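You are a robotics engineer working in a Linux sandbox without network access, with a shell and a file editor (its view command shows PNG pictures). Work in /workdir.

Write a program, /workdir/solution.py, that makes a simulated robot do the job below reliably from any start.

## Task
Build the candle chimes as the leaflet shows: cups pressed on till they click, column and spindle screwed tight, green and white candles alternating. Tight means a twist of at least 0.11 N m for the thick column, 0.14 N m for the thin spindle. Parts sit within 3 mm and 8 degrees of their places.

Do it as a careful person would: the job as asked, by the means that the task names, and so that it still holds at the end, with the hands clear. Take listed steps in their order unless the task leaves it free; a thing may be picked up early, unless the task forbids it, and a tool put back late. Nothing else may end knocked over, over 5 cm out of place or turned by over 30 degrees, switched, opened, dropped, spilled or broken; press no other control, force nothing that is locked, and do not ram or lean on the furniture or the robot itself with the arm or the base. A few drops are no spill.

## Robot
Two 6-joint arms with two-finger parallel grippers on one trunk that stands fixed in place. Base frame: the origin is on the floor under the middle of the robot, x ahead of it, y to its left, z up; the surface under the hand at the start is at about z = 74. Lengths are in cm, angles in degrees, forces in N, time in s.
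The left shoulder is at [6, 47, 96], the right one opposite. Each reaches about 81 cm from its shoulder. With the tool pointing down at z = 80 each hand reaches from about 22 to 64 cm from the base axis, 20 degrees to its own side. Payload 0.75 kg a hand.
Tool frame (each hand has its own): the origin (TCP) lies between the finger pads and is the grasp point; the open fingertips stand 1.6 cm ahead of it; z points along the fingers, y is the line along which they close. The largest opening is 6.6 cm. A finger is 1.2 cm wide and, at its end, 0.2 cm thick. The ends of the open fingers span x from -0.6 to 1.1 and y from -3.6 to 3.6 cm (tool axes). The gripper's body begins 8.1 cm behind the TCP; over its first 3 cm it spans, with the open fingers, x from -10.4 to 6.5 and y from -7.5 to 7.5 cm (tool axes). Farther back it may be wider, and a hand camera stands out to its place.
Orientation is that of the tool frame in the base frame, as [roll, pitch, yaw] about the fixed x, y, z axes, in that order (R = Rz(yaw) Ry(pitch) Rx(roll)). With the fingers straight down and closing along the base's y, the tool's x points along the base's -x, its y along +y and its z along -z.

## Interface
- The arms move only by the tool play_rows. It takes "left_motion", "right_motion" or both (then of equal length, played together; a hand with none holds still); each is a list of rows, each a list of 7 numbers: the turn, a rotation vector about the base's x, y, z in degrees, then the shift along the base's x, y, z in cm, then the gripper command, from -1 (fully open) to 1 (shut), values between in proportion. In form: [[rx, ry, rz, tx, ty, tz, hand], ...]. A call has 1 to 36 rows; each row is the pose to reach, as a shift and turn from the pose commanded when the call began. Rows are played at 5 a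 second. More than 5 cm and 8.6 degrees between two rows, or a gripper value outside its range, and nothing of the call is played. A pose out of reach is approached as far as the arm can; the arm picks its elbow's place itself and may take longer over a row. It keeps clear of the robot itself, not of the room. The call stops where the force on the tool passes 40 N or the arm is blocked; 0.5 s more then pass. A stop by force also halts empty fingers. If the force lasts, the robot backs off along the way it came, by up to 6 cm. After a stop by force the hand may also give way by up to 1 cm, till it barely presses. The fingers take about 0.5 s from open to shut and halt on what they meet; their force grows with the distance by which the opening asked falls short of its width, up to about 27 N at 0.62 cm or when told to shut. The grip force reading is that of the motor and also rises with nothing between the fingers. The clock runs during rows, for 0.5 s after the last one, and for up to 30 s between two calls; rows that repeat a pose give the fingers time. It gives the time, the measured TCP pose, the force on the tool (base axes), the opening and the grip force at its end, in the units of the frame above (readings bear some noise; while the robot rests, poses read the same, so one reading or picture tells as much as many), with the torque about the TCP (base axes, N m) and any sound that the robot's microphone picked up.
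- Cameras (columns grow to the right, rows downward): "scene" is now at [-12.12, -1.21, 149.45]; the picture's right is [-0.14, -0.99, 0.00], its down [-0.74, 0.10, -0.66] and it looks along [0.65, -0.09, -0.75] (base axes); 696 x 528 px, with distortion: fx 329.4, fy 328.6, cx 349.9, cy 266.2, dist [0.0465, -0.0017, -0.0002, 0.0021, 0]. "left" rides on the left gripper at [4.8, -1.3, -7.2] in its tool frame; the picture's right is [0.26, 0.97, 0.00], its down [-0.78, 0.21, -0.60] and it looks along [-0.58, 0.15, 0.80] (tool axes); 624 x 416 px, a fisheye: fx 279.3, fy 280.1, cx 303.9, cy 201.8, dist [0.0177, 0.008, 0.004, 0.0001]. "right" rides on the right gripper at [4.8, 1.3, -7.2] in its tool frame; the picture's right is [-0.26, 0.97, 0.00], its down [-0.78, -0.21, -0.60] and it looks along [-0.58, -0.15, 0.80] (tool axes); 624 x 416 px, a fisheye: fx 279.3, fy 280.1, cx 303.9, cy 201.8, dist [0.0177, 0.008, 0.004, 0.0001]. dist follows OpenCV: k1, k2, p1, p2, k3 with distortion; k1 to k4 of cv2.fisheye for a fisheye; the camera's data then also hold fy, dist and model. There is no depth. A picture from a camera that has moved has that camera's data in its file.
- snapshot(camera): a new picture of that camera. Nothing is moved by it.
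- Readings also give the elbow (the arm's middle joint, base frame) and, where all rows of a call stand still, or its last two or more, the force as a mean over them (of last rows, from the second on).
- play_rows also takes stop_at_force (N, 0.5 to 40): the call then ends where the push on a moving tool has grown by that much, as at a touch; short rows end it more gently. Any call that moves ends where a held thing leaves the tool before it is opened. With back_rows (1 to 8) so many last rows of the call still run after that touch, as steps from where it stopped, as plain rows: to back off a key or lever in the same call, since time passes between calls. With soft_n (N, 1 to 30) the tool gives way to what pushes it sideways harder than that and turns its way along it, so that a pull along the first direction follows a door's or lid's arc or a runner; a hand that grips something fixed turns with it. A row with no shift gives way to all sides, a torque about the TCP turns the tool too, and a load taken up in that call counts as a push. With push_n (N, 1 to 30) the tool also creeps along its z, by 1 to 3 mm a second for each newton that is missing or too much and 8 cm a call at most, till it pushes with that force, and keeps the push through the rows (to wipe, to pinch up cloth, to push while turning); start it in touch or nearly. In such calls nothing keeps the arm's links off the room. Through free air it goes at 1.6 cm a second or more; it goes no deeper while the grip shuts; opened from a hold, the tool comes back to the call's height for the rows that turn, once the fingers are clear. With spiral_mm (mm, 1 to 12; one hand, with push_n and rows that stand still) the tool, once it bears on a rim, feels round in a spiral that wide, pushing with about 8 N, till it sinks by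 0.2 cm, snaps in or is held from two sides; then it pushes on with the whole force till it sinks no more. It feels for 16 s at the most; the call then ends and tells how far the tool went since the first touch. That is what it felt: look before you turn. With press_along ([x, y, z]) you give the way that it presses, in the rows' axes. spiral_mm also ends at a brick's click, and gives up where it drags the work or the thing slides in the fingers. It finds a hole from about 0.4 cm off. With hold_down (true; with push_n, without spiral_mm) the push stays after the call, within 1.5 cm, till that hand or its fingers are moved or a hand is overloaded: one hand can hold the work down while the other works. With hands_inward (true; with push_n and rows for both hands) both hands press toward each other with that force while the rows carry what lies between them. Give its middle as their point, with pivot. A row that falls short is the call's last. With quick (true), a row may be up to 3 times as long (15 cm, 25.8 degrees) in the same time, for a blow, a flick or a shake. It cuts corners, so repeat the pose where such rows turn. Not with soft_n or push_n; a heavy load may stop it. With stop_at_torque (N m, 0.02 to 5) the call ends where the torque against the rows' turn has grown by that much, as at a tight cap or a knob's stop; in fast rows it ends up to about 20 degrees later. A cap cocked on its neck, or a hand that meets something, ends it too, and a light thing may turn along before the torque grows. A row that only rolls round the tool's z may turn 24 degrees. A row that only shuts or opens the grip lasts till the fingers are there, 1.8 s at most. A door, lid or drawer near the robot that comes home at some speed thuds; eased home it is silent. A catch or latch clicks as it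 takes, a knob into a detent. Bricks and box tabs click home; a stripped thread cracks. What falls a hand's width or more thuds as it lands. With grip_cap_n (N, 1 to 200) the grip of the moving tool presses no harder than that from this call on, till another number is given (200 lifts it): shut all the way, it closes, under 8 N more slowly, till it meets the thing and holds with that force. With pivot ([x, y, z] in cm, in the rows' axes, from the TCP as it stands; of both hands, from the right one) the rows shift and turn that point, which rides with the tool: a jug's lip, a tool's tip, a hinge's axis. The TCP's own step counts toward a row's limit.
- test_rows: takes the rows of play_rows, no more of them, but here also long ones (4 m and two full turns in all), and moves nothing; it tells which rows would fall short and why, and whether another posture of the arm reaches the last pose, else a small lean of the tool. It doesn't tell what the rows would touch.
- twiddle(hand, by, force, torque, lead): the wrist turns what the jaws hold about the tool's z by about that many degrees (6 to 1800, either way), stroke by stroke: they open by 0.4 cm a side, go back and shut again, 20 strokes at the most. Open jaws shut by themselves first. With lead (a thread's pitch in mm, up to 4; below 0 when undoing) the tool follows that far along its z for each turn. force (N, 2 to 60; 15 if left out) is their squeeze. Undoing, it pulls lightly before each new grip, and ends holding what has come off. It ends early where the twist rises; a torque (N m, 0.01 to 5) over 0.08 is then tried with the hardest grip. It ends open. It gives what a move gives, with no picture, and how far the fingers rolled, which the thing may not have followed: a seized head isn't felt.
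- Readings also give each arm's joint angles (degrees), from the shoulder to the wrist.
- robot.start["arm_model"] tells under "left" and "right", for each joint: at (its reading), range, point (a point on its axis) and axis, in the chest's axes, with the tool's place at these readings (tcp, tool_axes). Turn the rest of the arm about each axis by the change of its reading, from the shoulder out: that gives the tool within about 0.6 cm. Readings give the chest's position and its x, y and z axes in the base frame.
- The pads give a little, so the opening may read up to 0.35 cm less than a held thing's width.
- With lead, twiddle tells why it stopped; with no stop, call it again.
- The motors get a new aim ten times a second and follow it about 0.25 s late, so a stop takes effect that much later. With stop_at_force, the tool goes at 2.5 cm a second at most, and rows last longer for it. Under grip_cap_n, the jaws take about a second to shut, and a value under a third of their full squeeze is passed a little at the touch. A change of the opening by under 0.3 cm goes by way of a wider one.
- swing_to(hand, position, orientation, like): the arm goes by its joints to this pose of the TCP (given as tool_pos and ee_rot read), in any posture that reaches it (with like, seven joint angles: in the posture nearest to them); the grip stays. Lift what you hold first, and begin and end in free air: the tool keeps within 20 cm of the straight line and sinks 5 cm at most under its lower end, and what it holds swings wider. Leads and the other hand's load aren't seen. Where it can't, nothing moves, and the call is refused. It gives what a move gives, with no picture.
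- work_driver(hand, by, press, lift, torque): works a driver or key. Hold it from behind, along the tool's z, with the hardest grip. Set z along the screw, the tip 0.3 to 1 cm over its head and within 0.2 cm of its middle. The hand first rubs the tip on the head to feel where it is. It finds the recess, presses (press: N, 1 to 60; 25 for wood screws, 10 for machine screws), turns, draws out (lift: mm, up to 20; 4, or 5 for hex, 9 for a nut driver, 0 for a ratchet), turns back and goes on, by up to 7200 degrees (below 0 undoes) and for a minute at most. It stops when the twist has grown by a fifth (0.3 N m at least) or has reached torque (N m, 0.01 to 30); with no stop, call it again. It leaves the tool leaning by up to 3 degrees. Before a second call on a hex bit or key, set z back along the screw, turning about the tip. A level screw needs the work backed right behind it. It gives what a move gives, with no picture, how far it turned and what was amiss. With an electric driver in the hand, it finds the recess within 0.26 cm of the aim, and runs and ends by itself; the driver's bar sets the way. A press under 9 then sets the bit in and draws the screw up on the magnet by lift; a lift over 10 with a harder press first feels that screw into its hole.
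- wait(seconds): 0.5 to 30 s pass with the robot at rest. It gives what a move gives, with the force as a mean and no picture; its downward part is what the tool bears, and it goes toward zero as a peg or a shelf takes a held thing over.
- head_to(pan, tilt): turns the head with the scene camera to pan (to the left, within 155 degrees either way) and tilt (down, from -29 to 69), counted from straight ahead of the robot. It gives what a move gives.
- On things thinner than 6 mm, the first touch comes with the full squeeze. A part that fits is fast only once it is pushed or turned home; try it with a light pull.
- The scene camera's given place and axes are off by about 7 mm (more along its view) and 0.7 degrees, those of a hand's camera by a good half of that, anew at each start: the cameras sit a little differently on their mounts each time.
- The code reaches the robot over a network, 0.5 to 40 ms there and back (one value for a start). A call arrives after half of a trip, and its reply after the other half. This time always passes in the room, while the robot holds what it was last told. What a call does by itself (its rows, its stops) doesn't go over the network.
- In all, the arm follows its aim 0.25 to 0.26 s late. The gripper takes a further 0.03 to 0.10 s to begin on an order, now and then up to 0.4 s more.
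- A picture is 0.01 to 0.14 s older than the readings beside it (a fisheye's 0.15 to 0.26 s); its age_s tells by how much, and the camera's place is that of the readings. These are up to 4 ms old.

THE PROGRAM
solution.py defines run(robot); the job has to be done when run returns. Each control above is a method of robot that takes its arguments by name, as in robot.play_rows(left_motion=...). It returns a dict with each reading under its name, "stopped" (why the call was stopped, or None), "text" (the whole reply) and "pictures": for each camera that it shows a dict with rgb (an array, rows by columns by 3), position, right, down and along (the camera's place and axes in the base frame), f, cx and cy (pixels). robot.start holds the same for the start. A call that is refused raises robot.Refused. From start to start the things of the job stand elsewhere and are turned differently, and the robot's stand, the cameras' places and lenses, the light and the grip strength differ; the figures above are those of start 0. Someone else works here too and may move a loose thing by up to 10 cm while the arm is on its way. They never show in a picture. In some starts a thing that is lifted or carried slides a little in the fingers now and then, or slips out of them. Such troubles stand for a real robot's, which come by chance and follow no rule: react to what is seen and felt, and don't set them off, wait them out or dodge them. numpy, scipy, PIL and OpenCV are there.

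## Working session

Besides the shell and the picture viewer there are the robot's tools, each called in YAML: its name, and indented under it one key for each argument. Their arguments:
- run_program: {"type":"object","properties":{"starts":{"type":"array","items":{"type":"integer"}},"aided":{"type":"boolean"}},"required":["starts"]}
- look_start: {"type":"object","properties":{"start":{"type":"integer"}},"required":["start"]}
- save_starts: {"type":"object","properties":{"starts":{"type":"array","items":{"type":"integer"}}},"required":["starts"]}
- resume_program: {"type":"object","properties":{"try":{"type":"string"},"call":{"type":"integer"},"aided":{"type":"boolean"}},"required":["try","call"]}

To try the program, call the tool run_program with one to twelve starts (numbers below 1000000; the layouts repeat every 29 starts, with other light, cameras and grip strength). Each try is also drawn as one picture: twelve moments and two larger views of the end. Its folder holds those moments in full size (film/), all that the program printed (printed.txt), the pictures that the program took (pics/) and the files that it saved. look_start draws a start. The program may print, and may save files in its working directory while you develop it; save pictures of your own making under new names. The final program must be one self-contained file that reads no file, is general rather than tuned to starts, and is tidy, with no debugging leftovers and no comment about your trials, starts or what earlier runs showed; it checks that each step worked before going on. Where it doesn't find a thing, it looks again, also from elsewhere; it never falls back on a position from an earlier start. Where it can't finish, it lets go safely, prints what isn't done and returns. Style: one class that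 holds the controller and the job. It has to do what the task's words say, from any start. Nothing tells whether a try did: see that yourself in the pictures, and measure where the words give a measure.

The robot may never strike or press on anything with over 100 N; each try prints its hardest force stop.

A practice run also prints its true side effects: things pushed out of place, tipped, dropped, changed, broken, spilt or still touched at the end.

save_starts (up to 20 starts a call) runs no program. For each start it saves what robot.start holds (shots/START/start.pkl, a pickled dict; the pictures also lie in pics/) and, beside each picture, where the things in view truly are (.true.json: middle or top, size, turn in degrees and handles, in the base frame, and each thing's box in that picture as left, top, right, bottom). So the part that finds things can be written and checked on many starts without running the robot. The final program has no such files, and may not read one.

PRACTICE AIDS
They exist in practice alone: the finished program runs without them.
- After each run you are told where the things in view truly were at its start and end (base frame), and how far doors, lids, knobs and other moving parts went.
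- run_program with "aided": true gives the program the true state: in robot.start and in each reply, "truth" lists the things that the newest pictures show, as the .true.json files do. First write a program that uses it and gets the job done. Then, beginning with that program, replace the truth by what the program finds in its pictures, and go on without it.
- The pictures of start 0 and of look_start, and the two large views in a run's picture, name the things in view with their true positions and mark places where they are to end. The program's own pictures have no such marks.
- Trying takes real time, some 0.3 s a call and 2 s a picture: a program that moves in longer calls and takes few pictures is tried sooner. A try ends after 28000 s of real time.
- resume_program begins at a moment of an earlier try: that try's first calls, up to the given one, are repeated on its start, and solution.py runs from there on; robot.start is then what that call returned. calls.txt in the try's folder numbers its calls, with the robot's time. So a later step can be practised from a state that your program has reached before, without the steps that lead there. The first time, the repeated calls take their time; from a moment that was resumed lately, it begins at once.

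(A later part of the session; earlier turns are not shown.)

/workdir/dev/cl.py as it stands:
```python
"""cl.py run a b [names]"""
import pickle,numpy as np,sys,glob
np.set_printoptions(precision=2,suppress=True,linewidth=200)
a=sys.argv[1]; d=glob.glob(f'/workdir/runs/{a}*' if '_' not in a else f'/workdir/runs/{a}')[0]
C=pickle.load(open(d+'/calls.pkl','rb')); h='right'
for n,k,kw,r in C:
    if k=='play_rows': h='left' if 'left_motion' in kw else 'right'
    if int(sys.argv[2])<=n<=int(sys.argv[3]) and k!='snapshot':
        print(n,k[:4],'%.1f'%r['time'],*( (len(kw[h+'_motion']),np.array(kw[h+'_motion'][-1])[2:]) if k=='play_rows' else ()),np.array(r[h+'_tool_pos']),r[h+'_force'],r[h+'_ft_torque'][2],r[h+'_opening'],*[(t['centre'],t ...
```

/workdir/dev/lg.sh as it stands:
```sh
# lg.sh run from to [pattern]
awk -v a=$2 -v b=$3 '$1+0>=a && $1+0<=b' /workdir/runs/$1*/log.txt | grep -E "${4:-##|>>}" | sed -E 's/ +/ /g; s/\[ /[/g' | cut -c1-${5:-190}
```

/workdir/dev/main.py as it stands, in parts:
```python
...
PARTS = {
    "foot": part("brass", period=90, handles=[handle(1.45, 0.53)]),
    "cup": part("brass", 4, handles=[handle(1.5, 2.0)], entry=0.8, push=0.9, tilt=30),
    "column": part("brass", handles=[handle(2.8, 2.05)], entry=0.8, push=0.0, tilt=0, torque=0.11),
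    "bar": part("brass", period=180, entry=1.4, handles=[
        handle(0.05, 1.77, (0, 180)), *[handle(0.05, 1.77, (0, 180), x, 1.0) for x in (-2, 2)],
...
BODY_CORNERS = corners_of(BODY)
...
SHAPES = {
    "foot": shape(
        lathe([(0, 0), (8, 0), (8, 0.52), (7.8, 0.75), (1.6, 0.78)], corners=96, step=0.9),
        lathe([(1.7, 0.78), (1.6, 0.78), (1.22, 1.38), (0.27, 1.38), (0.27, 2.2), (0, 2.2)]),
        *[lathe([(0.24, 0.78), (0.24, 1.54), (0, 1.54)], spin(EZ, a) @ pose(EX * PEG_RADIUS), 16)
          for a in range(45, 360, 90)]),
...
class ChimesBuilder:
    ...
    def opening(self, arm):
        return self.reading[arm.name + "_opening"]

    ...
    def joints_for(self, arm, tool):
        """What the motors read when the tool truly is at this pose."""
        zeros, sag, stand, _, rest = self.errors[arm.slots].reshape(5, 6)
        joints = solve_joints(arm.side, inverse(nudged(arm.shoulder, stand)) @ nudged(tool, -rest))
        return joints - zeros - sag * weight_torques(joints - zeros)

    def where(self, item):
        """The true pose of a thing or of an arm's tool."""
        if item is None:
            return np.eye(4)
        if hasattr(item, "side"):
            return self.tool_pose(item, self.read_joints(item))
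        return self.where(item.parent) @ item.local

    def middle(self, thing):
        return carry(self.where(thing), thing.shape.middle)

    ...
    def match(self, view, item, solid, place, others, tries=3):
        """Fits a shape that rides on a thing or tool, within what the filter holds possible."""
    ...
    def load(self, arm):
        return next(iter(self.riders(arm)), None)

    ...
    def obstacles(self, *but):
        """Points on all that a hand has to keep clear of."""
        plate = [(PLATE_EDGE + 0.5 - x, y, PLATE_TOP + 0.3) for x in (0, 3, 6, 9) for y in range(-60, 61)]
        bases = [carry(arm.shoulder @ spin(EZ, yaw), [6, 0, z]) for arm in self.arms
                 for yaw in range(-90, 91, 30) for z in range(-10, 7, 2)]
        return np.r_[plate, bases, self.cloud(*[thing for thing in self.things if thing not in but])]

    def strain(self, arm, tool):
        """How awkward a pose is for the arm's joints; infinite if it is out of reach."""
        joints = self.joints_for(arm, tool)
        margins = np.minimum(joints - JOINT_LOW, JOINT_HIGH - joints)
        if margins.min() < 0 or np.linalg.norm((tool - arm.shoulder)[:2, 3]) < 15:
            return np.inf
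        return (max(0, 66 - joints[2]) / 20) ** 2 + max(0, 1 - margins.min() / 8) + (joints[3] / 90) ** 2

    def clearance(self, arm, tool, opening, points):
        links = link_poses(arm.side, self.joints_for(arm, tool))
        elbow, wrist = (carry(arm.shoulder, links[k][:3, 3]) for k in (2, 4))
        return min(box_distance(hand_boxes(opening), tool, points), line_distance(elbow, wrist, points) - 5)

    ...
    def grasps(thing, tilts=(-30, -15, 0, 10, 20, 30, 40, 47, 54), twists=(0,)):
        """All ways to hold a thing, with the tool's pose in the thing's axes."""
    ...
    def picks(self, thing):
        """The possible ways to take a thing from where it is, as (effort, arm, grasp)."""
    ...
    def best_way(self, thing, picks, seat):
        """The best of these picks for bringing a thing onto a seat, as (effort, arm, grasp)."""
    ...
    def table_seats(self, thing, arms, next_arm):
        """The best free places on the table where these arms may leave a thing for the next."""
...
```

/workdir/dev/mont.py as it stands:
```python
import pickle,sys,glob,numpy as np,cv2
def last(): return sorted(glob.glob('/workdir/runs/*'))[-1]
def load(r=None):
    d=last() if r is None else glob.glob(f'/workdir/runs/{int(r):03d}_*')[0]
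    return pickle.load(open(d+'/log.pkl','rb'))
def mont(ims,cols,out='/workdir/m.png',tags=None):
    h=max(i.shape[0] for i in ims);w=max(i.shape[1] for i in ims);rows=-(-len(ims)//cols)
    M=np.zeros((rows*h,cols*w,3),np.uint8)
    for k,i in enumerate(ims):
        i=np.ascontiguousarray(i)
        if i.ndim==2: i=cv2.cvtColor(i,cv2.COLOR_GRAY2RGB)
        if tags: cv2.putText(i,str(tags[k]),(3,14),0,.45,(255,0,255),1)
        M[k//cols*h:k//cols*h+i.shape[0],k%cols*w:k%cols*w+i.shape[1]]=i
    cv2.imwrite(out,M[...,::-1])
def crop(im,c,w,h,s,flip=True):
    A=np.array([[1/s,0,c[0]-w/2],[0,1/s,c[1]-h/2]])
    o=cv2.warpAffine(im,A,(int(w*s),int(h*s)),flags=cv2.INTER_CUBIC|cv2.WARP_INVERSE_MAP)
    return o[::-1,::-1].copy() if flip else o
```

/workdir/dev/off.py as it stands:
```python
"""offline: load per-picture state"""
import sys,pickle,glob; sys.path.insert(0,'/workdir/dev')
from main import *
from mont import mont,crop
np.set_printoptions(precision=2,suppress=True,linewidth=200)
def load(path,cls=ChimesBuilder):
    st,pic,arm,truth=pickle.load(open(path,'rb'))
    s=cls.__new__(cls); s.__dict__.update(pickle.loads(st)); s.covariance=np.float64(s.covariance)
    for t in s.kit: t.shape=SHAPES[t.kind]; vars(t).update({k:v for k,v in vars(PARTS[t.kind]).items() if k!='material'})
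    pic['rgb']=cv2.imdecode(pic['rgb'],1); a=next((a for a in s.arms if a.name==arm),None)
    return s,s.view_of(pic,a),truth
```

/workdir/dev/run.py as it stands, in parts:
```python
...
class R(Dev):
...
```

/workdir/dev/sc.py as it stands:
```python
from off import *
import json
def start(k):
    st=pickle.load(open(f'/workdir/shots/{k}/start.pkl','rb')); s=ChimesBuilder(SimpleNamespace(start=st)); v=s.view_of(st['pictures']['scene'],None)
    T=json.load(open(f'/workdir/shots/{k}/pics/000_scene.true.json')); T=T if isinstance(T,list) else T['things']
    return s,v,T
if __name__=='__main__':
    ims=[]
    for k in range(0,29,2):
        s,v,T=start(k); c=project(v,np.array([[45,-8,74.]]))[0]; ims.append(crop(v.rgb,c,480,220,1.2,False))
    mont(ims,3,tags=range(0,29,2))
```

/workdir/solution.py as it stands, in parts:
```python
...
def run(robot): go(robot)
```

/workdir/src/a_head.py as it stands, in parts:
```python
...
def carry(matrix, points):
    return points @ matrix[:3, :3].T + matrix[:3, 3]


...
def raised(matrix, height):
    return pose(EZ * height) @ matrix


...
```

```bash
cd /workdir; cat > dev/at.py <<'E'
"""insertion attempts"""
import re,sys,glob
for f in sorted(glob.glob(f'/workdir/runs/{sys.argv[1]}*/log.txt')):
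    o=[];n=None
    for l in open(f):
        m=re.match(r'(\d+) ## lower (\w+) \d on (\w)',l)
        if m: n=0;k=m[2]; c=m[1]
        elif ' settle ' in l and n is not None: n+=1
        elif '## lowered' in l and n is not None: o.append(f'{k[:3]}{n//2}'+(f'@{c}' if n>2 else '')); n=None
    if o: print(f.split('/')[3],*o)
E
python3 dev/at.py 0[23]; sh dev/lg.sh 032_start32 205 240 "roll|settle|>>" 150;  python3 dev/cl.py 032_start32 222 236; grep -h "roll.*False" runs/032*/log.txt | sed -E 's/ +/ /g' | cut -c1-150
```

```text
031_start2 cup1 cup1 cup1 cup1 col1 bar1 spi1 bel0
032_start29 cup1 cup1 cup1 cup1 col1 bar1 spi1 bel1
032_start32 cup1 cup1 cup1 cup1 col1
032_start38 cup1 cup1 cup1 cup1 col1 bar1 spi1 bel1 bel1 can1 can1 can4@475 can1 whe1 str1 str1
032_start45 cup1 cup1 cup1 cup1 col1 bar1 spi1
032_start48 cup1 cup1 cup1 cup1 col1 bar1
032_start49 bel0 bel0 bel0 bel0 bel0 bel0 bel0 bel0 bel0 bel0 bel0 bel0
032_start54 cup1 cup1 cup1 cup1 col1 bar1
206 settle 0 [-0.12 -0.01 0. 0.02 -0.02 0.07]
209 ## roll {'stop_at_torque': 0.09} True q6 -162 [-0.32, -0.12, 0.06] 2.07 [97.0, 0.0] t=373
214 settle 0 [-0.48 -0.48 -0. 0.05 0.03 0.03]
217 ## roll {'stop_at_torque': 0.09} True q6 -162 [-0.24, -0.14, 0.06] 2.11 [96.0, 0.0] t=384
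222 settle 0 [-1. -0.37 -0. 0.07 0.01 -0.06]
224 >> ['stopped in row 7 (left hand): the torque grew by the amount asked; the commanded pose is now the measured one']
224 ## roll {'stop_at_torque': 0.09} False q6 23 [0.06, 0.14, -0.05] 2.11 [96.0, 0.0] t=394
232 settle 3 [0.15 -0.07 0.15 0.02 0.01 0.02]
235 ## roll {'stop_at_torque': 0.19} True q6 -161 [-0.04, -0.23, 0.27] 1.56 [91.0, 0.0] t=408
223 play 391.1 2 [-0.67  0.05  0.02  0.04  1.  ] [32.98  0.88 80.04] [2.5, -5.8, 0.3] 0.01 2.11 
224 play 393.6 7 [-162.35    0.      0.     -0.      1.  ] [33.    0.79 80.08] [2.1, -2.3, 0.3] -0.05 2.11 
225 play 394.3 1 [0. 0. 0. 0. 1.] [33.    0.8  80.08] [1.5, -2.7, 1.0] -0.11 2.11 
226 play 395.2 2 [ 0.2   0.    0.01 -0.   -0.12] [33.02  0.81 80.09] [-0.3, 1.1, -0.8] 0.05 3.71 
227 swin 395.9 [33.04  0.83 80.13] [-0.5, 3.1, -1.8] 0.01 3.71 
228 play 397.6 6 [138.67   0.     0.     0.    -0.12] [33.15  0.66 80.21] [5.5, -10.3, -0.3] 0.03 3.71 
230 play 398.9 3 [-0.61  0.14  0.05  0.84 -0.12] [33.15  0.88 80.12] [8.5, -15.2, -4.8] -0.01 3.71 
231 play 400.0 3 [-0.24 -0.28  0.05 -0.43 -0.12] [33.    0.87 80.08] [2.1, -5.1, -3.9] 0.02 3.71 
232 play 401.1 3 [ 0.25  0.09  0.1  -0.25 -0.12] [32.97  0.98 79.98] [6.2, -11.8, -1.5] 0.04 3.71 
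233 play 402.1 2 [-0.2   0.   -0.01 -0.3   1.  ] [32.92  0.97 79.98] [2.7, -4.7, 0.1] 0.05 2.11 
234 play 405.7 7 [-161.94    0.      0.      0.      1.  ] [33.02  0.78 80.18] [-0.9, -1.9, 0.3] 0.17 2.07 
235 play 408.4 7 [-161.94    0.      0.      0.      1.  ] [33.14  0.69 80.15] [2.1, -5.8, 0.1] 0.27 1.56 
236 play 409.1 1 [ 1.67  0.17 -0.29  0.18  1.  ] [33.1   0.71 80.14] [-1.6, 1.0, 0.0] -0.08 1.52 
206 ## roll {'stop_at_torque': 0.09} False q6 8 [0.21, -0.03, -0.26] 2.09 [-81.0, -23.0] t=369
214 ## roll {'stop_at_torque': 0.19} False q6 148 [-0.25, -0.35, -0.2] 2.06 [-81.0, -23.0] t=376
315 ## roll {'stop_at_torque': 0.09} False q6 147 [0.11, -0.19, -0.19] 1.97 [-88.0, -58.0] t=532
327 ## roll {'stop_at_torque': 0.22000000000000003} False q6 -150 [0.38, -0.13, -0.05] 2.06 [-88.0, -39.0] t=546
339 ## roll {'stop_at_torque': 0.45} False q6 13 [-0.25, -0.01, 0.02] 5.45 [-101.0, -80.0] t=564
342 ## roll {'stop_at_torque': 0.45} False q6 28 [0.21, -0.18, -0.01] 5.45 [-101.0, -89.0] t=567
345 ## roll {'stop_at_torque': 0.45} False q6 34 [0.09, -0.12, -0.02] 5.45 [-101.0, -94.0] t=570
348 ## roll {'stop_at_torque': 0.45} False q6 37 [-0.27, 0.16, 0.01] 5.45 [-101.0, -96.0] t=573
361 ## roll {'stop_at_torque': 0.45} False q6 39 [-0.28, 0.21, 0.0] 5.45 [-101.0, -98.0] t=590
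364 ## roll {'stop_at_torque': 0.45} False q6 40 [-0.25, 0.24, 0.07] 5.48 [-101.0, -98.0] t=594
367 ## roll {'stop_at_torque': 0.45} False q6 40 [-0.32, 0.26, 0.08] 5.48 [-101.0, -99.0] t=597
224 ## roll {'stop_at_torque': 0.09} False q6 23 [0.06, 0.14, -0.05] 2.11 [96.0, 0.0] t=394
203 ## roll {'stop_at_torque': 0.09} False q6 39 [-0.31, -0.35, -0.21] 2.08 [86.0, 63.0] t=342
211 ## roll {'stop_at_torque': 0.19} False q6 137 [-0.25, -0.39, -0.11] 2.08 [86.0, 63.0] t=350
336 ## roll {'stop_at_torque': 0.09} False q6 -143 [0.04, -0.12, -0.18] 1.96 [86.0, 30.0] t=546
346 ## roll {'stop_at_torque': 0.22000000000000003} False q6 138 [-0.14, -0.39, -0.15] 2.04 [86.0, 34.0] t=558
356 ## roll {'stop_at_torque': 0.45} False q6 -5 [-0.28, -0.17, -0.05] 5.44 [84.0, 4.0] t=573
359 ## roll {'stop_at_torque': 0.45} False q6 -11 [-0.15, -0.14, 0.01] 5.44 [84.0, -1.0] t=576
362 ## roll {'stop_at_torque': 0.45} False q6 -13 [-0.16, -0.12, 0.02] 5.44 [84.0, -1.0] t=579
365 ## roll {'stop_at_torque': 0.45} False q6 -15 [-0.1, -0.21, -0.05] 5.44 [84.0, -3.0] t=582
189 ## roll {'stop_at_torque': 0.09} False q6 30 [-0.07, -0.11, -0.13] 2.09 [170.0, -104.0] t=327
199 ## roll {'stop_at_torque': 0.19} False q6 151 [-0.29, -0.31, -0.06] 2.07 [170.0, -104.0] t=337
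336 ## roll {'stop_at_torque': 0.09} False q6 147 [-0.1, -0.04, -0.19] 1.98 [158.0, 96.0] t=547
345 ## roll {'stop_at_torque': 0.22000000000000003} False q6 86 [-0.26, -0.08, -0.1] 1.98 [156.0, 85.0] t=556
355 ## roll {'stop_at_torque': 0.45} False q6 77 [0.03, -0.1, -0.1] 5.36 [155.0, 72.0] t=570
358 ## roll {'stop_at_torque': 0.45} False q6 72 [-0.24, -0.05, 0.03] 5.38 [154.0, 70.0] t=574
361 ## roll {'stop_at_torque': 0.45} False q6 70 [-0.21, -0.08, -0.03] 5.36 [154.0, 68.0] t=576
200 ## roll {'stop_at_torque': 0.09} False q6 45 [-0.36, -0.2, -0.11] 2.1 [-89.0, 33.0] t=340
208 ## roll {'stop_at_torque': 0.19} False q6 108 [-0.3, -0.11, -0.11] 2.1 [-90.0, 33.0] t=349
212 ## roll {'stop_at_torque': 0.09} False q6 12 [-0.25, -0.02, -0.19] 2.12 [-28.0, -59.0] t=370
220 ## roll {'stop_at_torque': 0.19} False q6 134 [-0.29, -0.22, -0.11] 2.09 [-28.0, -59.0] t=378
```

```bash
cd /workdir; for x in "29 205 217" "38 202 214" "45 188 202" "48 199 211" "32 223 238"; do set -- $x; echo == $1; python3 - <<E
import pickle
C=pickle.load(open('runs/032_start$1/calls.pkl','rb'))
for n,k,kw,r in C:
    if k=='play_rows': h='left' if 'left_motion' in kw else 'right'
    if $2<=n<=$3:
        T={t['name']:t for t in r.get('truth',[])}
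        print(n,k[:2],*([] if k=='snapshot' else [r[h+'_joint angles'][-1],r[h+'_ft_torque'][2],r[h+'_opening']]),[(T['thick column']['yaw']-T['chimes foot']['yaw'])%360] if 'thick column' in T and 'chimes foot' in T else '',end='; ')
print()
E
done
```

```text
== 29
205 pl 162.7 0.1 2.06 [51.0]; 206 pl 8.0 -0.26 2.09 [302.0]; 207 pl 8.2 -0.29 2.09 [302.0]; 208 pl 9.3 -0.07 3.71 [302.0]; 209 sw 9.3 0.02 3.71 [302.0]; 210 pl 162.0 -0.05 3.71 [302.0]; 211 sn [302.0]; 212 pl 161.8 -0.01 3.71 [302.0]; 213 pl 161.6 0.05 2.09 [302.0]; 214 pl 148.5 -0.2 2.06 [307.0]; 215 pl 150.0 -0.23 2.06 [309.0]; 216 pl 152.4 -0.09 3.65 [309.0]; 217 pl 154.9 0.02 3.65 [309.0]; 
== 38
202 pl 162.5 0.02 2.08 [1.0]; 203 pl 39.3 -0.21 2.08 [241.0]; 204 pl 39.4 -0.21 2.08 [241.0]; 205 pl 40.4 -0.04 3.68 [241.0]; 206 sw 40.4 0.02 3.68 [241.0]; 207 pl 162.6 0.04 3.68 [241.0]; 208 sn [241.0]; 209 pl 162.4 0.01 3.68 [241.0]; 210 pl 162.3 0.01 2.08 [241.0]; 211 pl 137.3 -0.11 2.08 [254.0]; 212 pl 137.9 -0.13 2.08 [254.0]; 213 pl 138.7 -0.05 3.68 [254.0]; 214 pl 139.8 -0.03 3.68 [254.0]; 
== 45
188 pl 162.3 -0.01 2.09 [322.0]; 189 pl 29.9 -0.13 2.09 [213.0]; 190 pl 30.3 -0.23 2.07 [213.0]; 191 pl 31.3 0.0 3.68 [213.0]; 192 sw 31.3 -0.01 3.68 [213.0]; 193 pl 162.3 0.0 3.68 [213.0]; 194 sn [213.0]; 195 pl 162.0 0.02 3.68 [213.0]; 196 pl 162.0 0.02 3.68 [213.0]; 197 pl 162.0 0.01 3.68 [213.0]; 198 pl 162.0 0.02 2.07 [213.0]; 199 pl 150.6 -0.06 2.07 [233.0]; 200 pl 152.3 -0.15 2.07 [235.0]; 201 pl 153.8 -0.02 3.66 [235.0]; 202 pl 155.6 0.01 3.66 [235.0]; 
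== 48
199 pl 162.4 0.06 2.1 [281.0]; 200 pl 45.1 -0.11 2.1 [165.0]; 201 pl 45.2 -0.11 2.1 [165.0]; 202 pl 45.7 0.0 3.71 [165.0]; 203 sw 45.6 -0.02 3.71 [165.0]; 204 pl 162.1 -0.02 3.71 [165.0]; 205 sn [165.0]; 206 pl 162.1 0.05 3.71 [165.0]; 207 pl 162.1 0.04 2.1 [165.0]; 208 pl 107.5 -0.11 2.1 [166.0]; 209 pl 107.8 -0.09 2.1 [166.0]; 210 pl 108.2 -0.01 3.67 [166.0]; 211 pl 108.8 0.02 3.67 [166.0]; 
== 32
223 pl 162.3 0.01 2.11 [214.0]; 224 pl 23.2 -0.05 2.11 [101.0]; 225 pl 23.4 -0.11 2.11 [101.0]; 226 pl 23.9 0.05 3.71 [101.0]; 227 sw 23.9 0.01 3.71 [101.0]; 228 pl 162.4 0.03 3.71 [101.0]; 229 sn [101.0]; 230 pl 162.3 -0.01 3.71 [101.0]; 231 pl 161.7 0.02 3.71 [101.0]; 232 pl 161.8 0.04 3.71 [101.0]; 233 pl 161.9 0.05 2.11 [101.0]; 234 pl 0.4 0.17 2.07 [101.0]; 235 pl -161.4 0.27 1.56 [101.0]; 236 pl -162.0 -0.08 1.52 [101.0]; 237 pl -161.8 -0.04 3.12 [101.0]; 238 pl -1.1 -0.34 3.16 [101.0]; 
```

```bash
cd /workdir; grep CKPT runs/032_start45/log.txt | head -17 | tr '\n' ' '; echo; grep CKPT runs/032_start32/log.txt | head -12 | tr '\n' ' '
cat > dev/exp.py <<'E'
from run import *
import run
class X(R):
    def roll(s,arm,a,**k):
        if k.get('stop_at_torque',0)>.1:
            for i in range(14):
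                R.roll(s,arm,arm.side*arm.aim[5]+5); T={t['name']:t['yaw'] for t in s.robot.truth}
                print(s.reading[arm.name+'_joint angles'][-1],s.reading[arm.name+'_ft_torque'][2],s.opening(arm),*[T.get(x) for x in('chimes foot','thick column','bell bar','thin spindle')],end='; ')
            print(); s.reading['stopped']='torque'; return False
        return R.roll(s,arm,a,**k)
run.R=X
def go(robot): run.go(robot,CK,9)
E
```

```text
CKPT 29 survey 81.0 CKPT 29 take 81.0 CKPT 45 take 107.6 CKPT 57 place_foot 127.1 CKPT 57 take 127.1 CKPT 78 cup 4 161.6 CKPT 78 take 161.6 CKPT 98 cup 2 186.0 CKPT 98 take 186.0 CKPT 118 cup 1 212.5 CKPT 118 take 212.5 CKPT 139 cup 3 249.0 CKPT 139 take 249.0 CKPT 203 column 1 340.6 CKPT 203 take 340.6 CKPT 233 bar 1 392.8 CKPT 233 take 392.8 
CKPT 30 survey 89.5 CKPT 30 take 89.5 CKPT 46 take 115.3 CKPT 62 take 147.4 CKPT 74 place_foot 176.4 CKPT 74 take 176.4 CKPT 105 cup 4 212.6 CKPT 105 take 212.6 CKPT 131 cup 2 251.3 CKPT 131 take 251.3 CKPT 156 cup 1 281.7 CKPT 156 take 281.7 
```

```bash
cd /workdir; cat >> dev/exp.py <<'E'
def go(robot):
    import glob
    t=robot.start['time']
    run.go(robot,'/workdir/runs/032_start45/ck_139.pkl' if abs(t-249)<8 else '/workdir/runs/032_start32/ck_156.pkl',9)
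E
grep CKPT runs/032_start32/log.txt | tail -3
```

```text
CKPT 156 take 281.7
CKPT 180 cup 3 321.7
CKPT 180 take 321.7
```

resume_program:
  try: "032_start45"
  call: 139
  aided: true

```text
start 45: the program ran to its end; ended at 561 s after 217 calls; force stops 0; side effects: none; picture: runs/036_start45/film.png
truly, at the start (base frame, cm): chimes foot middle [37.7, -7.5, 75.1], turned 170.0 degrees; green chime candle middle [62.7, 21.3, 77.6], turned -91.0 degrees; white chime candle middle [62.6, 16.3, 77.6], turned -91.0 degrees; green chime candle middle [62.5, 11.3, 77.6], turned -91.0 degrees; white chime candle middle [62.4, 6.3, 77.6], turned -91.0 degrees; bell bar middle [24.3, -23.1, 74.9], turned -104.0 degrees; bell middle [62.3, -6.8, 75.3], turned 38.0 degrees; bell middle [34.0, -31.8, 75.3], turned -130.0 degrees; fan wheel middle [54.8, -52.1, 75.7], turned 128.0 degrees; clover striker middle [49.7, -29.1, 79.0], turned -58.0 degrees; clover striker middle [52.9, -34.4, 79.0], turned -58.0 degrees; candle cup middle [33.9, 7.6, 75.4], turned -13.0 degrees; candle cup middle [34.7, 19.0, 75.4], turned 56.0 degrees; candle cup middle [48.1, 25.9, 75.4], turned -26.0 degrees; candle cup middle [47.7, 11.9, 75.4], turned -54.0 degrees; thick column middle [42.9, 34.3, 77.8], turned -114.0 degrees
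truly, at the end (base frame, cm): chimes foot middle [32.1, 2.7, 75.1], turned 166.0 degrees; green chime candle middle [62.7, 21.3, 77.6], turned -91.0 degrees; white chime candle middle [62.6, 16.3, 77.6], turned -91.0 degrees; green chime candle middle [62.5, 11.3, 77.6], turned -91.0 degrees; bell bar middle [32.1, 2.6, 82.5], turned 117.0 degrees; bell middle [62.3, -6.8, 75.3], turned 38.0 degrees; bell middle [34.0, -31.8, 75.3], turned -130.0 degrees; fan wheel middle [54.8, -52.1, 75.7], turned 128.0 degrees; clover striker middle [49.7, -29.1, 79.0], turned -58.0 degrees; clover striker middle [52.9, -34.4, 79.0], turned -58.0 degrees; candle cup middle [29.4, 7.2, 76.2], turned -7.0 degrees; candle cup middle [27.6, 0.0, 76.2], turned 24.0 degrees; candle cup middle [36.6, 5.4, 76.2], turned -53.0 degrees; candle cup middle [34.8, -1.8, 76.2], turned -86.0 degrees; thick column middle [32.1, 2.7, 79.2], turned 13.0 degrees; thin spindle middle [32.1, 2.7, 86.5], turned -136.0 degrees
158.8 0.2 2.07 170.0 22.0 -104.0 142.0; 154.0 0.3 2.07 170.0 20.0 -104.0 142.0; 149.0 0.19 2.07 170.0 16.0 -104.0 142.0; 144.5 0.34 2.07 170.0 16.0 -104.0 142.0; 138.9 0.29 2.09 170.0 16.0 -104.0 142.0; 133.7 0.24 2.09 169.0 16.0 -104.0 142.0; 128.7 0.15 2.09 169.0 16.0 -104.0 142.0; 123.1 0.06 2.07 169.0 16.0 -104.0 142.0; 119.0 0.29 2.05 169.0 16.0 -104.0 142.0; 114.0 0.3 2.07 169.0 16.0 -104.0 142.0; 109.4 0.36 2.09 169.0 16.0 -104.0 142.0; 104.0 0.29 2.09 169.0 16.0 -104.0 142.0; 98.6 0.26 2.09 169.0 16.0 -104.0 142.0; 93.6 0.17 2.07 169.0 16.0 -104.0 142.0; 
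158.8 0.29 2.07 167.0 13.0 118.0 -135.0; 153.9 0.3 2.09 167.0 13.0 118.0 -135.0; 148.5 0.16 2.12 166.0 13.0 118.0 -135.0; 143.3 0.14 2.09 166.0 13.0 118.0 -135.0; 137.8 0.02 2.07 166.0 13.0 118.0 -135.0; 132.5 0.02 2.02 166.0 13.0 118.0 -135.0; 127.9 0.09 1.98 166.0 13.0 118.0 -135.0; 124.0 0.32 1.98 166.0 13.0 117.0 -135.0; 119.5 0.44 2.02 166.0 13.0 117.0 -136.0; 114.1 0.38 2.07 166.0 13.0 117.0 -136.0; 108.6 0.33 2.09 166.0 13.0 117.0 -136.0; 103.6 0.3 2.12 166.0 13.0 117.0 -136.0; 98.4 0.22 2.12 166.0 13.0 117.0 -136.0; 93.3 0.16 2.09 166.0 13.0 117.0 -136.0; 
236:bar 356:spi cpu 26
```

```bash
cd /workdir; export OMP_NUM_THREADS=1; cat dev/sym.py; cat dev/mock.py; ls runs/032_start54/ck* runs/032_start48/ck* | tr '\n' ' '
```

```text
"""symbolic run of the planner over the layouts"""
from sc import *
from harness import KIND
import time,os
cv2.setNumThreads(1)
class Sym(ChimesBuilder):
    def survey(s): return True
    def find_all(s): pass
    def pick(s,arm,t,g):
        e=s.effort(arm,s.where(t)@g.pose,g.width+1.6,5,s.obstacles(t)); s.attach(t,arm,s.where(arm)@inverse(g.pose),np.zeros(6)); s.reading[arm.name+'_opening']=g.width
        s.o.append(f"{t.kind[:3]}{arm.name[0].upper()}{g.tilt}"+('p' if g.penalty>3 else '')+(f"[{e:.0f}]" if e>1.5 else ''))
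    def lower(s,arm,t,seat):
        g=SimpleNamespace(pose=inverse(t.local),width=s.reading[arm.name+'_opening']); e,turn=s.best_turn(arm,t,g,seat,s.obstacles(t),{})
        s.attach(t,seat.parent,s.where(seat.parent)@seat.local@spin(EZ,turn*(t.period>0)),np.zeros(6)); t.seat=seat if seat.parent else None; s.clicks+=1; arm.aim=s.joints_for(arm,s.where(seat.parent)@seat.local@spin(EZ,turn)@g.pose); arm.parked=0; s.arms[arm.side<0].parked=39
        s.o[-1]+=('' if seat.parent else '>T')+(f"({e:.0f})" if e>1.5 else ''); return True
    def screw(s,*a): pass
    def square_bar(s,bar,sp): bar.local=bar.local@spin(EZ,-BAR_LEAD); return True
    def sits_well(s,t): return True
    def leave(s,*a): return True
    def slide(s,arm,g,way): s.foot.local=pose(way)@s.foot.local; s.foot.relays+=1; s.o.append(f"FOOT{arm.name[0].upper()}{g.tilt}>{s.foot.local[:2,3].round()}")
def setup(k):
    f=f'/workdir/dev/cache/{k}.pkl'
    s,v,T=start(k); s.__class__=Sym; s.o=[]
    if not os.path.exists(f):
        s.table=table_top(table_maps(v,1)['bare']); s.sight(v); pickle.dump((s.table,{t.kind:s.where(t) for t in s.things if t.kind in('rest','spindle','foot') and t.match>.7}),open(f,'wb'))
    s.table,D=pickle.load(open(f,'rb')); d=np.r_[T[0]['centre'][:2]-D.pop('foot')[:2,3],0]; s.table=s.table+d[:2]*(s.table[0,0]>25)
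    for t in s.kit: t.found=False; t.parent=None
    def put(kind,P,mat=None):
        t=next(t for t in s.kit if t.kind==kind and not t.found and (kind!='candle' or t.material==mat)); t.found=t.sure=True; t.local=P; return t
    for t in T: put(KIND[t['name']],pose([*t['centre'][:2],t['foot_top_z'][0]+(t['tilt']>5)*.7],EZ*t['yaw']),t['name'][:5])
    for kind,P in D.items():
        if any(t.kind==kind and not t.found for t in s.kit): put(kind,pose(d)@P)
    if not next(t for t in s.kit if t.kind=='spindle').found: put('spindle',pose((60,-40,74))); s.o.append('nospindle')
    for kk,n in (('candle','rack'),('striker','block')):
        m=[t for t in s.things if t.kind==kk]; p=m[0].local.copy(); p[:3,3]=np.r_[np.mean([t.local for t in m],0)[:2,3],74]; h=put(n,p)
        for t in m: s.attach(t,h,t.local,np.zeros(6))
    for a in s.arms: a.aim=s.read_joints(a)
    s.surveyed=True; return s
if __name__=='__main__':
  os.makedirs('/workdir/dev/cache',exist_ok=True)
  for k in map(int,sys.argv[1:]):
    s=setup(k); t0=time.time()
    try: s.build()
    except LookupError as e: s.o.append('FAIL '+str(e))
    print(k,'%.0fs'%(time.time()-t0),s.table.ravel().round()[[0,1,3]],' '.join(s.o),flush=True)
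"""kinematic mock: smoke test of all code paths"""
from sym import *
class Rob:
    class Refused(Exception): pass
    def __init__(r,s): r.s=s; r.start=s.reading; r.rd=dict(s.reading); r.cmd={a.name:inverse(a.shoulder)@s.read_pose(a) for a in s.arms}; r.n=0; r.strokes=0; r.rd['time']=0; r.T={}
    def set(r,a,aim,way):
        q=aim+r.s.trail(a,aim,way); T=a.shoulder@link_poses(a.side,q)[-1]
        r.rd[a.name+'_tool_pos']=T[:3,3]; r.rd[a.name+'_ee_rot']=[heading((T[2,2],T[2,1])),-np.degrees(np.arcsin(T[2,0])),heading(T[:2,0])]
    def swing_to(r,hand,position,orientation,like):
        a=r.s.arms[hand=='right']; aim=np.delete(like,2); r.cmd[hand]=link_poses(a.side,aim)[-1]; r.set(a,aim,0); r.rd.update(stopped=None,heard=None,text=''); r.rd['time']+=1; return dict(r.rd)
    def play_rows(r,left_motion=None,right_motion=None,**o):
        a=r.s.arms[left_motion is None]; M=np.array(left_motion or right_motion); assert 0<len(M)<=36 and abs(M[:,6]).max()<=1; base=last=r.cmd[a.name]; r.n+=1
        for m in M:
            T=nudged(base,m[:6]); d=twist_between(last,T); z=abs(d[:3]@T[:3,2]); n=np.linalg.norm(d[:3])
            assert np.linalg.norm(d[3:])<5 and (n<8.6 or (n-z<.01 and n<24 and np.linalg.norm(d[3:])<.01)),d; last=T
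        r.cmd[a.name]=last; aim=solve_joints(a.side,last); q=r.s.read_joints(a); t0=r.s.trail(a,aim,0); dr=t0-r.s.trail(a,aim,1)
        r.set(a,aim,np.clip((aim+t0-q)/dr,-1,1)); r.rd.update(stopped=None,heard=None,text=''); dt=.5+.2*len(M); r.rd['time']+=dt
        f=sys._getframe(2); k=[]
        while f and len(k)<4: k.append(f.f_code.co_name); f=f.f_back
        k=next((x for x in ('park','cross','settle','roll','grip','rise','line') if x in k),'x'); r.T[k]=r.T.get(k,0)+dt
        w=(1-M[-1,6])*3.3; r.rd[a.name+'_opening']=w if w>.01 else r.s.w
        L=r.s.load(a)
        if L and L.kind=='cup' and M[-1,5]<-1: r.rd['heard']='snap'
        if o.get('stop_at_torque',1)<.4:
            r.strokes+=1
            if r.strokes in(7,8,22,23): r.rd['stopped']='torque'
        elif 'stop_at_torque' in o:
            b=next(t for t in r.s.kit if t.kind=='bar'); b.local=b.local@spin(EZ,-(heading(b.local[:2,0])%90))
        return dict(r.rd)
    def snapshot(r,camera): r.n+=1; return r.start
class Mock(ChimesBuilder):
    def survey(s):
        for a in s.arms: s.park(a,49)
        s.visit(s.middle(s.foot)); return True
    def take(s,arm,t,g): s.w=g.width; super().take(arm,t,g); s.o.append(f"{t.kind[:3]}{arm.name[0].upper()}{g.tilt}")
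    def match(s,view,item,solid,place,others,tries=3):
        e=outline(view,solid,place,others)
        return e and SimpleNamespace(good=True,score=1-abs(place-s.where(item)).sum()*.01,surprise=0,edges=e,pose=place)
    def learn(s,view,fit): return fit
if __name__=='__main__':
  import main
  for k in map(int,sys.argv[1:]):
    s=setup(k); s.__class__=Mock; s.robot=Rob(s); t0=time.time()
    main.wax_colour=lambda v,f: next(t.material for t in s.things if np.allclose(s.where(t),f.pose))
    try: s.build()
    except LookupError as e: s.o.append('FAIL '+repr(e))
    print(k,'%.0fs'%(time.time()-t0),'sim %.0f'%s.reading['time'],'calls',s.robot.n,{k:round(v) for k,v in s.robot.T.items()},' '.join(s.o),flush=True)
runs/032_start48/ck_108.pkl runs/032_start48/ck_132.pkl runs/032_start48/ck_153.pkl runs/032_start48/ck_212.pkl runs/032_start48/ck_235.pkl runs/032_start48/ck_25.pkl runs/032_start48/ck_250.pkl runs/032_start48/ck_266.pkl runs/032_start48/ck_282.pkl runs/032_start48/ck_299.pkl runs/032_start48/ck_314.pkl runs/032_start48/ck_329.pkl runs/032_start48/ck_344.pkl runs/032_start48/ck_359.pkl runs/032_start48/ck_378.pkl runs/032_start48/ck_393.pkl runs/032_start48/ck_409.pkl runs/032_start48/ck_42.pkl runs/032_start48/ck_57.pkl runs/032_start48/ck_64.pkl runs/032_start48/ck_87.pkl runs/032_start54/ck_104.pkl runs/032_start54/ck_124.pkl runs/032_start54/ck_146.pkl runs/032_start54/ck_166.pkl runs/032_start54/ck_224.pkl runs/032_start54/ck_250.pkl runs/032_start54/ck_27.pkl runs/032_start54/ck_43.pkl runs/032_start54/ck_59.pkl runs/032_start54/ck_71.pkl runs/032_start54/ck_82.pkl 
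```

```bash
cd /workdir; export OMP_NUM_THREADS=1; cat >> dev/off.py <<'E'
def ck(run,n,cls=ChimesBuilder):
    s=cls.__new__(cls); s.__dict__.update(pickle.load(open(f'/workdir/runs/{run}/ck_{n}.pkl','rb')))
    for t in s.kit: t.shape=SHAPES[t.kind]; vars(t).update({k:v for k,v in vars(PARTS[t.kind]).items() if k!='material'})
    return s
def get(s,name): return next(t for t in s.kit if t.name.startswith(name))
E
cat > /tmp/t.py <<'E'
import sys; sys.path.insert(0,'/workdir/dev')
from off import *
s=ck('032_start54',250); t=get(s,'spindle'); a=s.arms[1]; print(s.middle(t),[(x.name,s.middle(x)[:2].round()) for x in s.things if np.linalg.norm(s.middle(x)-s.middle(t))<25])
place=s.where(t); pts=s.obstacles(t)
for g in s.grasps(t,(30,40,47,54,62,70)):
    T=place@g.pose; q=s.joints_for(a,T)
    if q[2]>15 and abs(q[3])<25: print(g.tilt,q,s.strain(a,T),s.strain(a,raised(T,10)),s.clearance(a,T,3.65,pts).round(1),carry(T,BODY_CORNERS)[:,2].min().round(1))
s=ck('032_start48',266); t=get(s,'spindle'); print(s.table.ravel(),s.middle(t),[(x.name,s.middle(x)[:2].round()) for x in s.things if x.parent is None])
p=s.picks(t); print([(round(e,1),a.name[0],g.tilt) for e,a,g in p[:6]])
for n in s.arms: print([(round(pe,1),se.local[:2,3],round(s.best_way(t,p,se)[0],1)) for pe,se in s.table_seats(t,[s.arms[1]],n)])
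E
python3 /tmp/t.py; sh dev/lg.sh 032_start48 235 300 "## (take|lower) "
```

```text
[ 71.75 -19.62  78.27] [('spindle 1', array([ 72., -20.])), ('bell 2', array([ 56., -26.])), ('striker 1', array([ 63., -20.])), ('striker 2', array([ 63., -26.])), ('block 1', array([ 63., -23.])), ('rest 1', array([ 50., -22.]))]
40 [24.01 66.22 44.87 -9.43 29.23 15.21] 1.9037223476419123 1.2177215459235908 0.0 77.5
47 [ 24.33  63.32  54.61 -22.33  16.37  28.15] 0.8391610866627602 0.3004925497292973 0.0 76.2
40 [ 20.54  66.21  44.91  14.69  29.2  -20.06] 1.915413155544462 1.226160629128719 0.0 77.5
[ 30.75 -65.    83.75  62.25] [ 49.68 -34.03  78.27] [('foot 1', array([39.,  5.])), ('spindle 1', array([ 50., -34.])), ('bell 1', array([ 38., -20.])), ('bell 2', array([ 37., -31.])), ('wheel 1', array([ 60., -46.])), ('rack 1', array([64., 21.])), ('block 1', array([ 61., -26.])), ('rest 1', array([ 50., -22.]))]
[(np.float64(0.0), 'r', 0), (np.float64(0.0), 'r', 0), (np.float64(0.0), 'r', 0), (np.float64(0.0), 'r', 0), (np.float64(0.0), 'r', 0), (np.float64(0.1), 'r', 0)]
[(np.float64(5.9), array([33.84, 16.  ]), inf), (np.float64(6.8), array([35.84, 16.  ]), inf), (np.float64(7.5), array([35.84, 20.  ]), inf), (np.float64(8.4), array([33.84, 22.  ]), inf)]
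[(np.float64(0.1), array([ 49.84, -34.  ]), np.float64(0.0)), (np.float64(0.1), array([ 47.84, -36.  ]), np.float64(0.0)), (np.float64(0.2), array([ 45.84, -36.  ]), np.float64(0.0)), (np.float64(0.2), array([ 49.84, -32.  ]), np.float64(0.0))]
235 ## take right spindle 1 tilt 0 w 2.05 [17.56 38.9 91.62 -2.49 52.69 18.6 ] t=398
243 ## lower spindle 1 on [49.84 -34. ] t=412
250 ## take right spindle 1 tilt 0 w 2.05 [16.73 39.09 91.31 -2.5 52.78 17.73] t=420
259 ## lower spindle 1 on [49.84 -34. ] t=432
266 ## take right spindle 1 tilt 0 w 2.05 [16.76 38.8 91.93 -2.46 52.41 17.75] t=440
275 ## lower spindle 1 on [49.84 -34. ] t=451
282 ## take right spindle 1 tilt 0 w 2.05 [16.71 38.95 91.58 -2.5 52.59 17.7 ] t=459
292 ## lower spindle 1 on [49.84 -34. ] t=472
299 ## take right spindle 1 tilt 0 w 2.05 [16.73 39.09 91.28 -2.5 52.78 17.71] t=480
```

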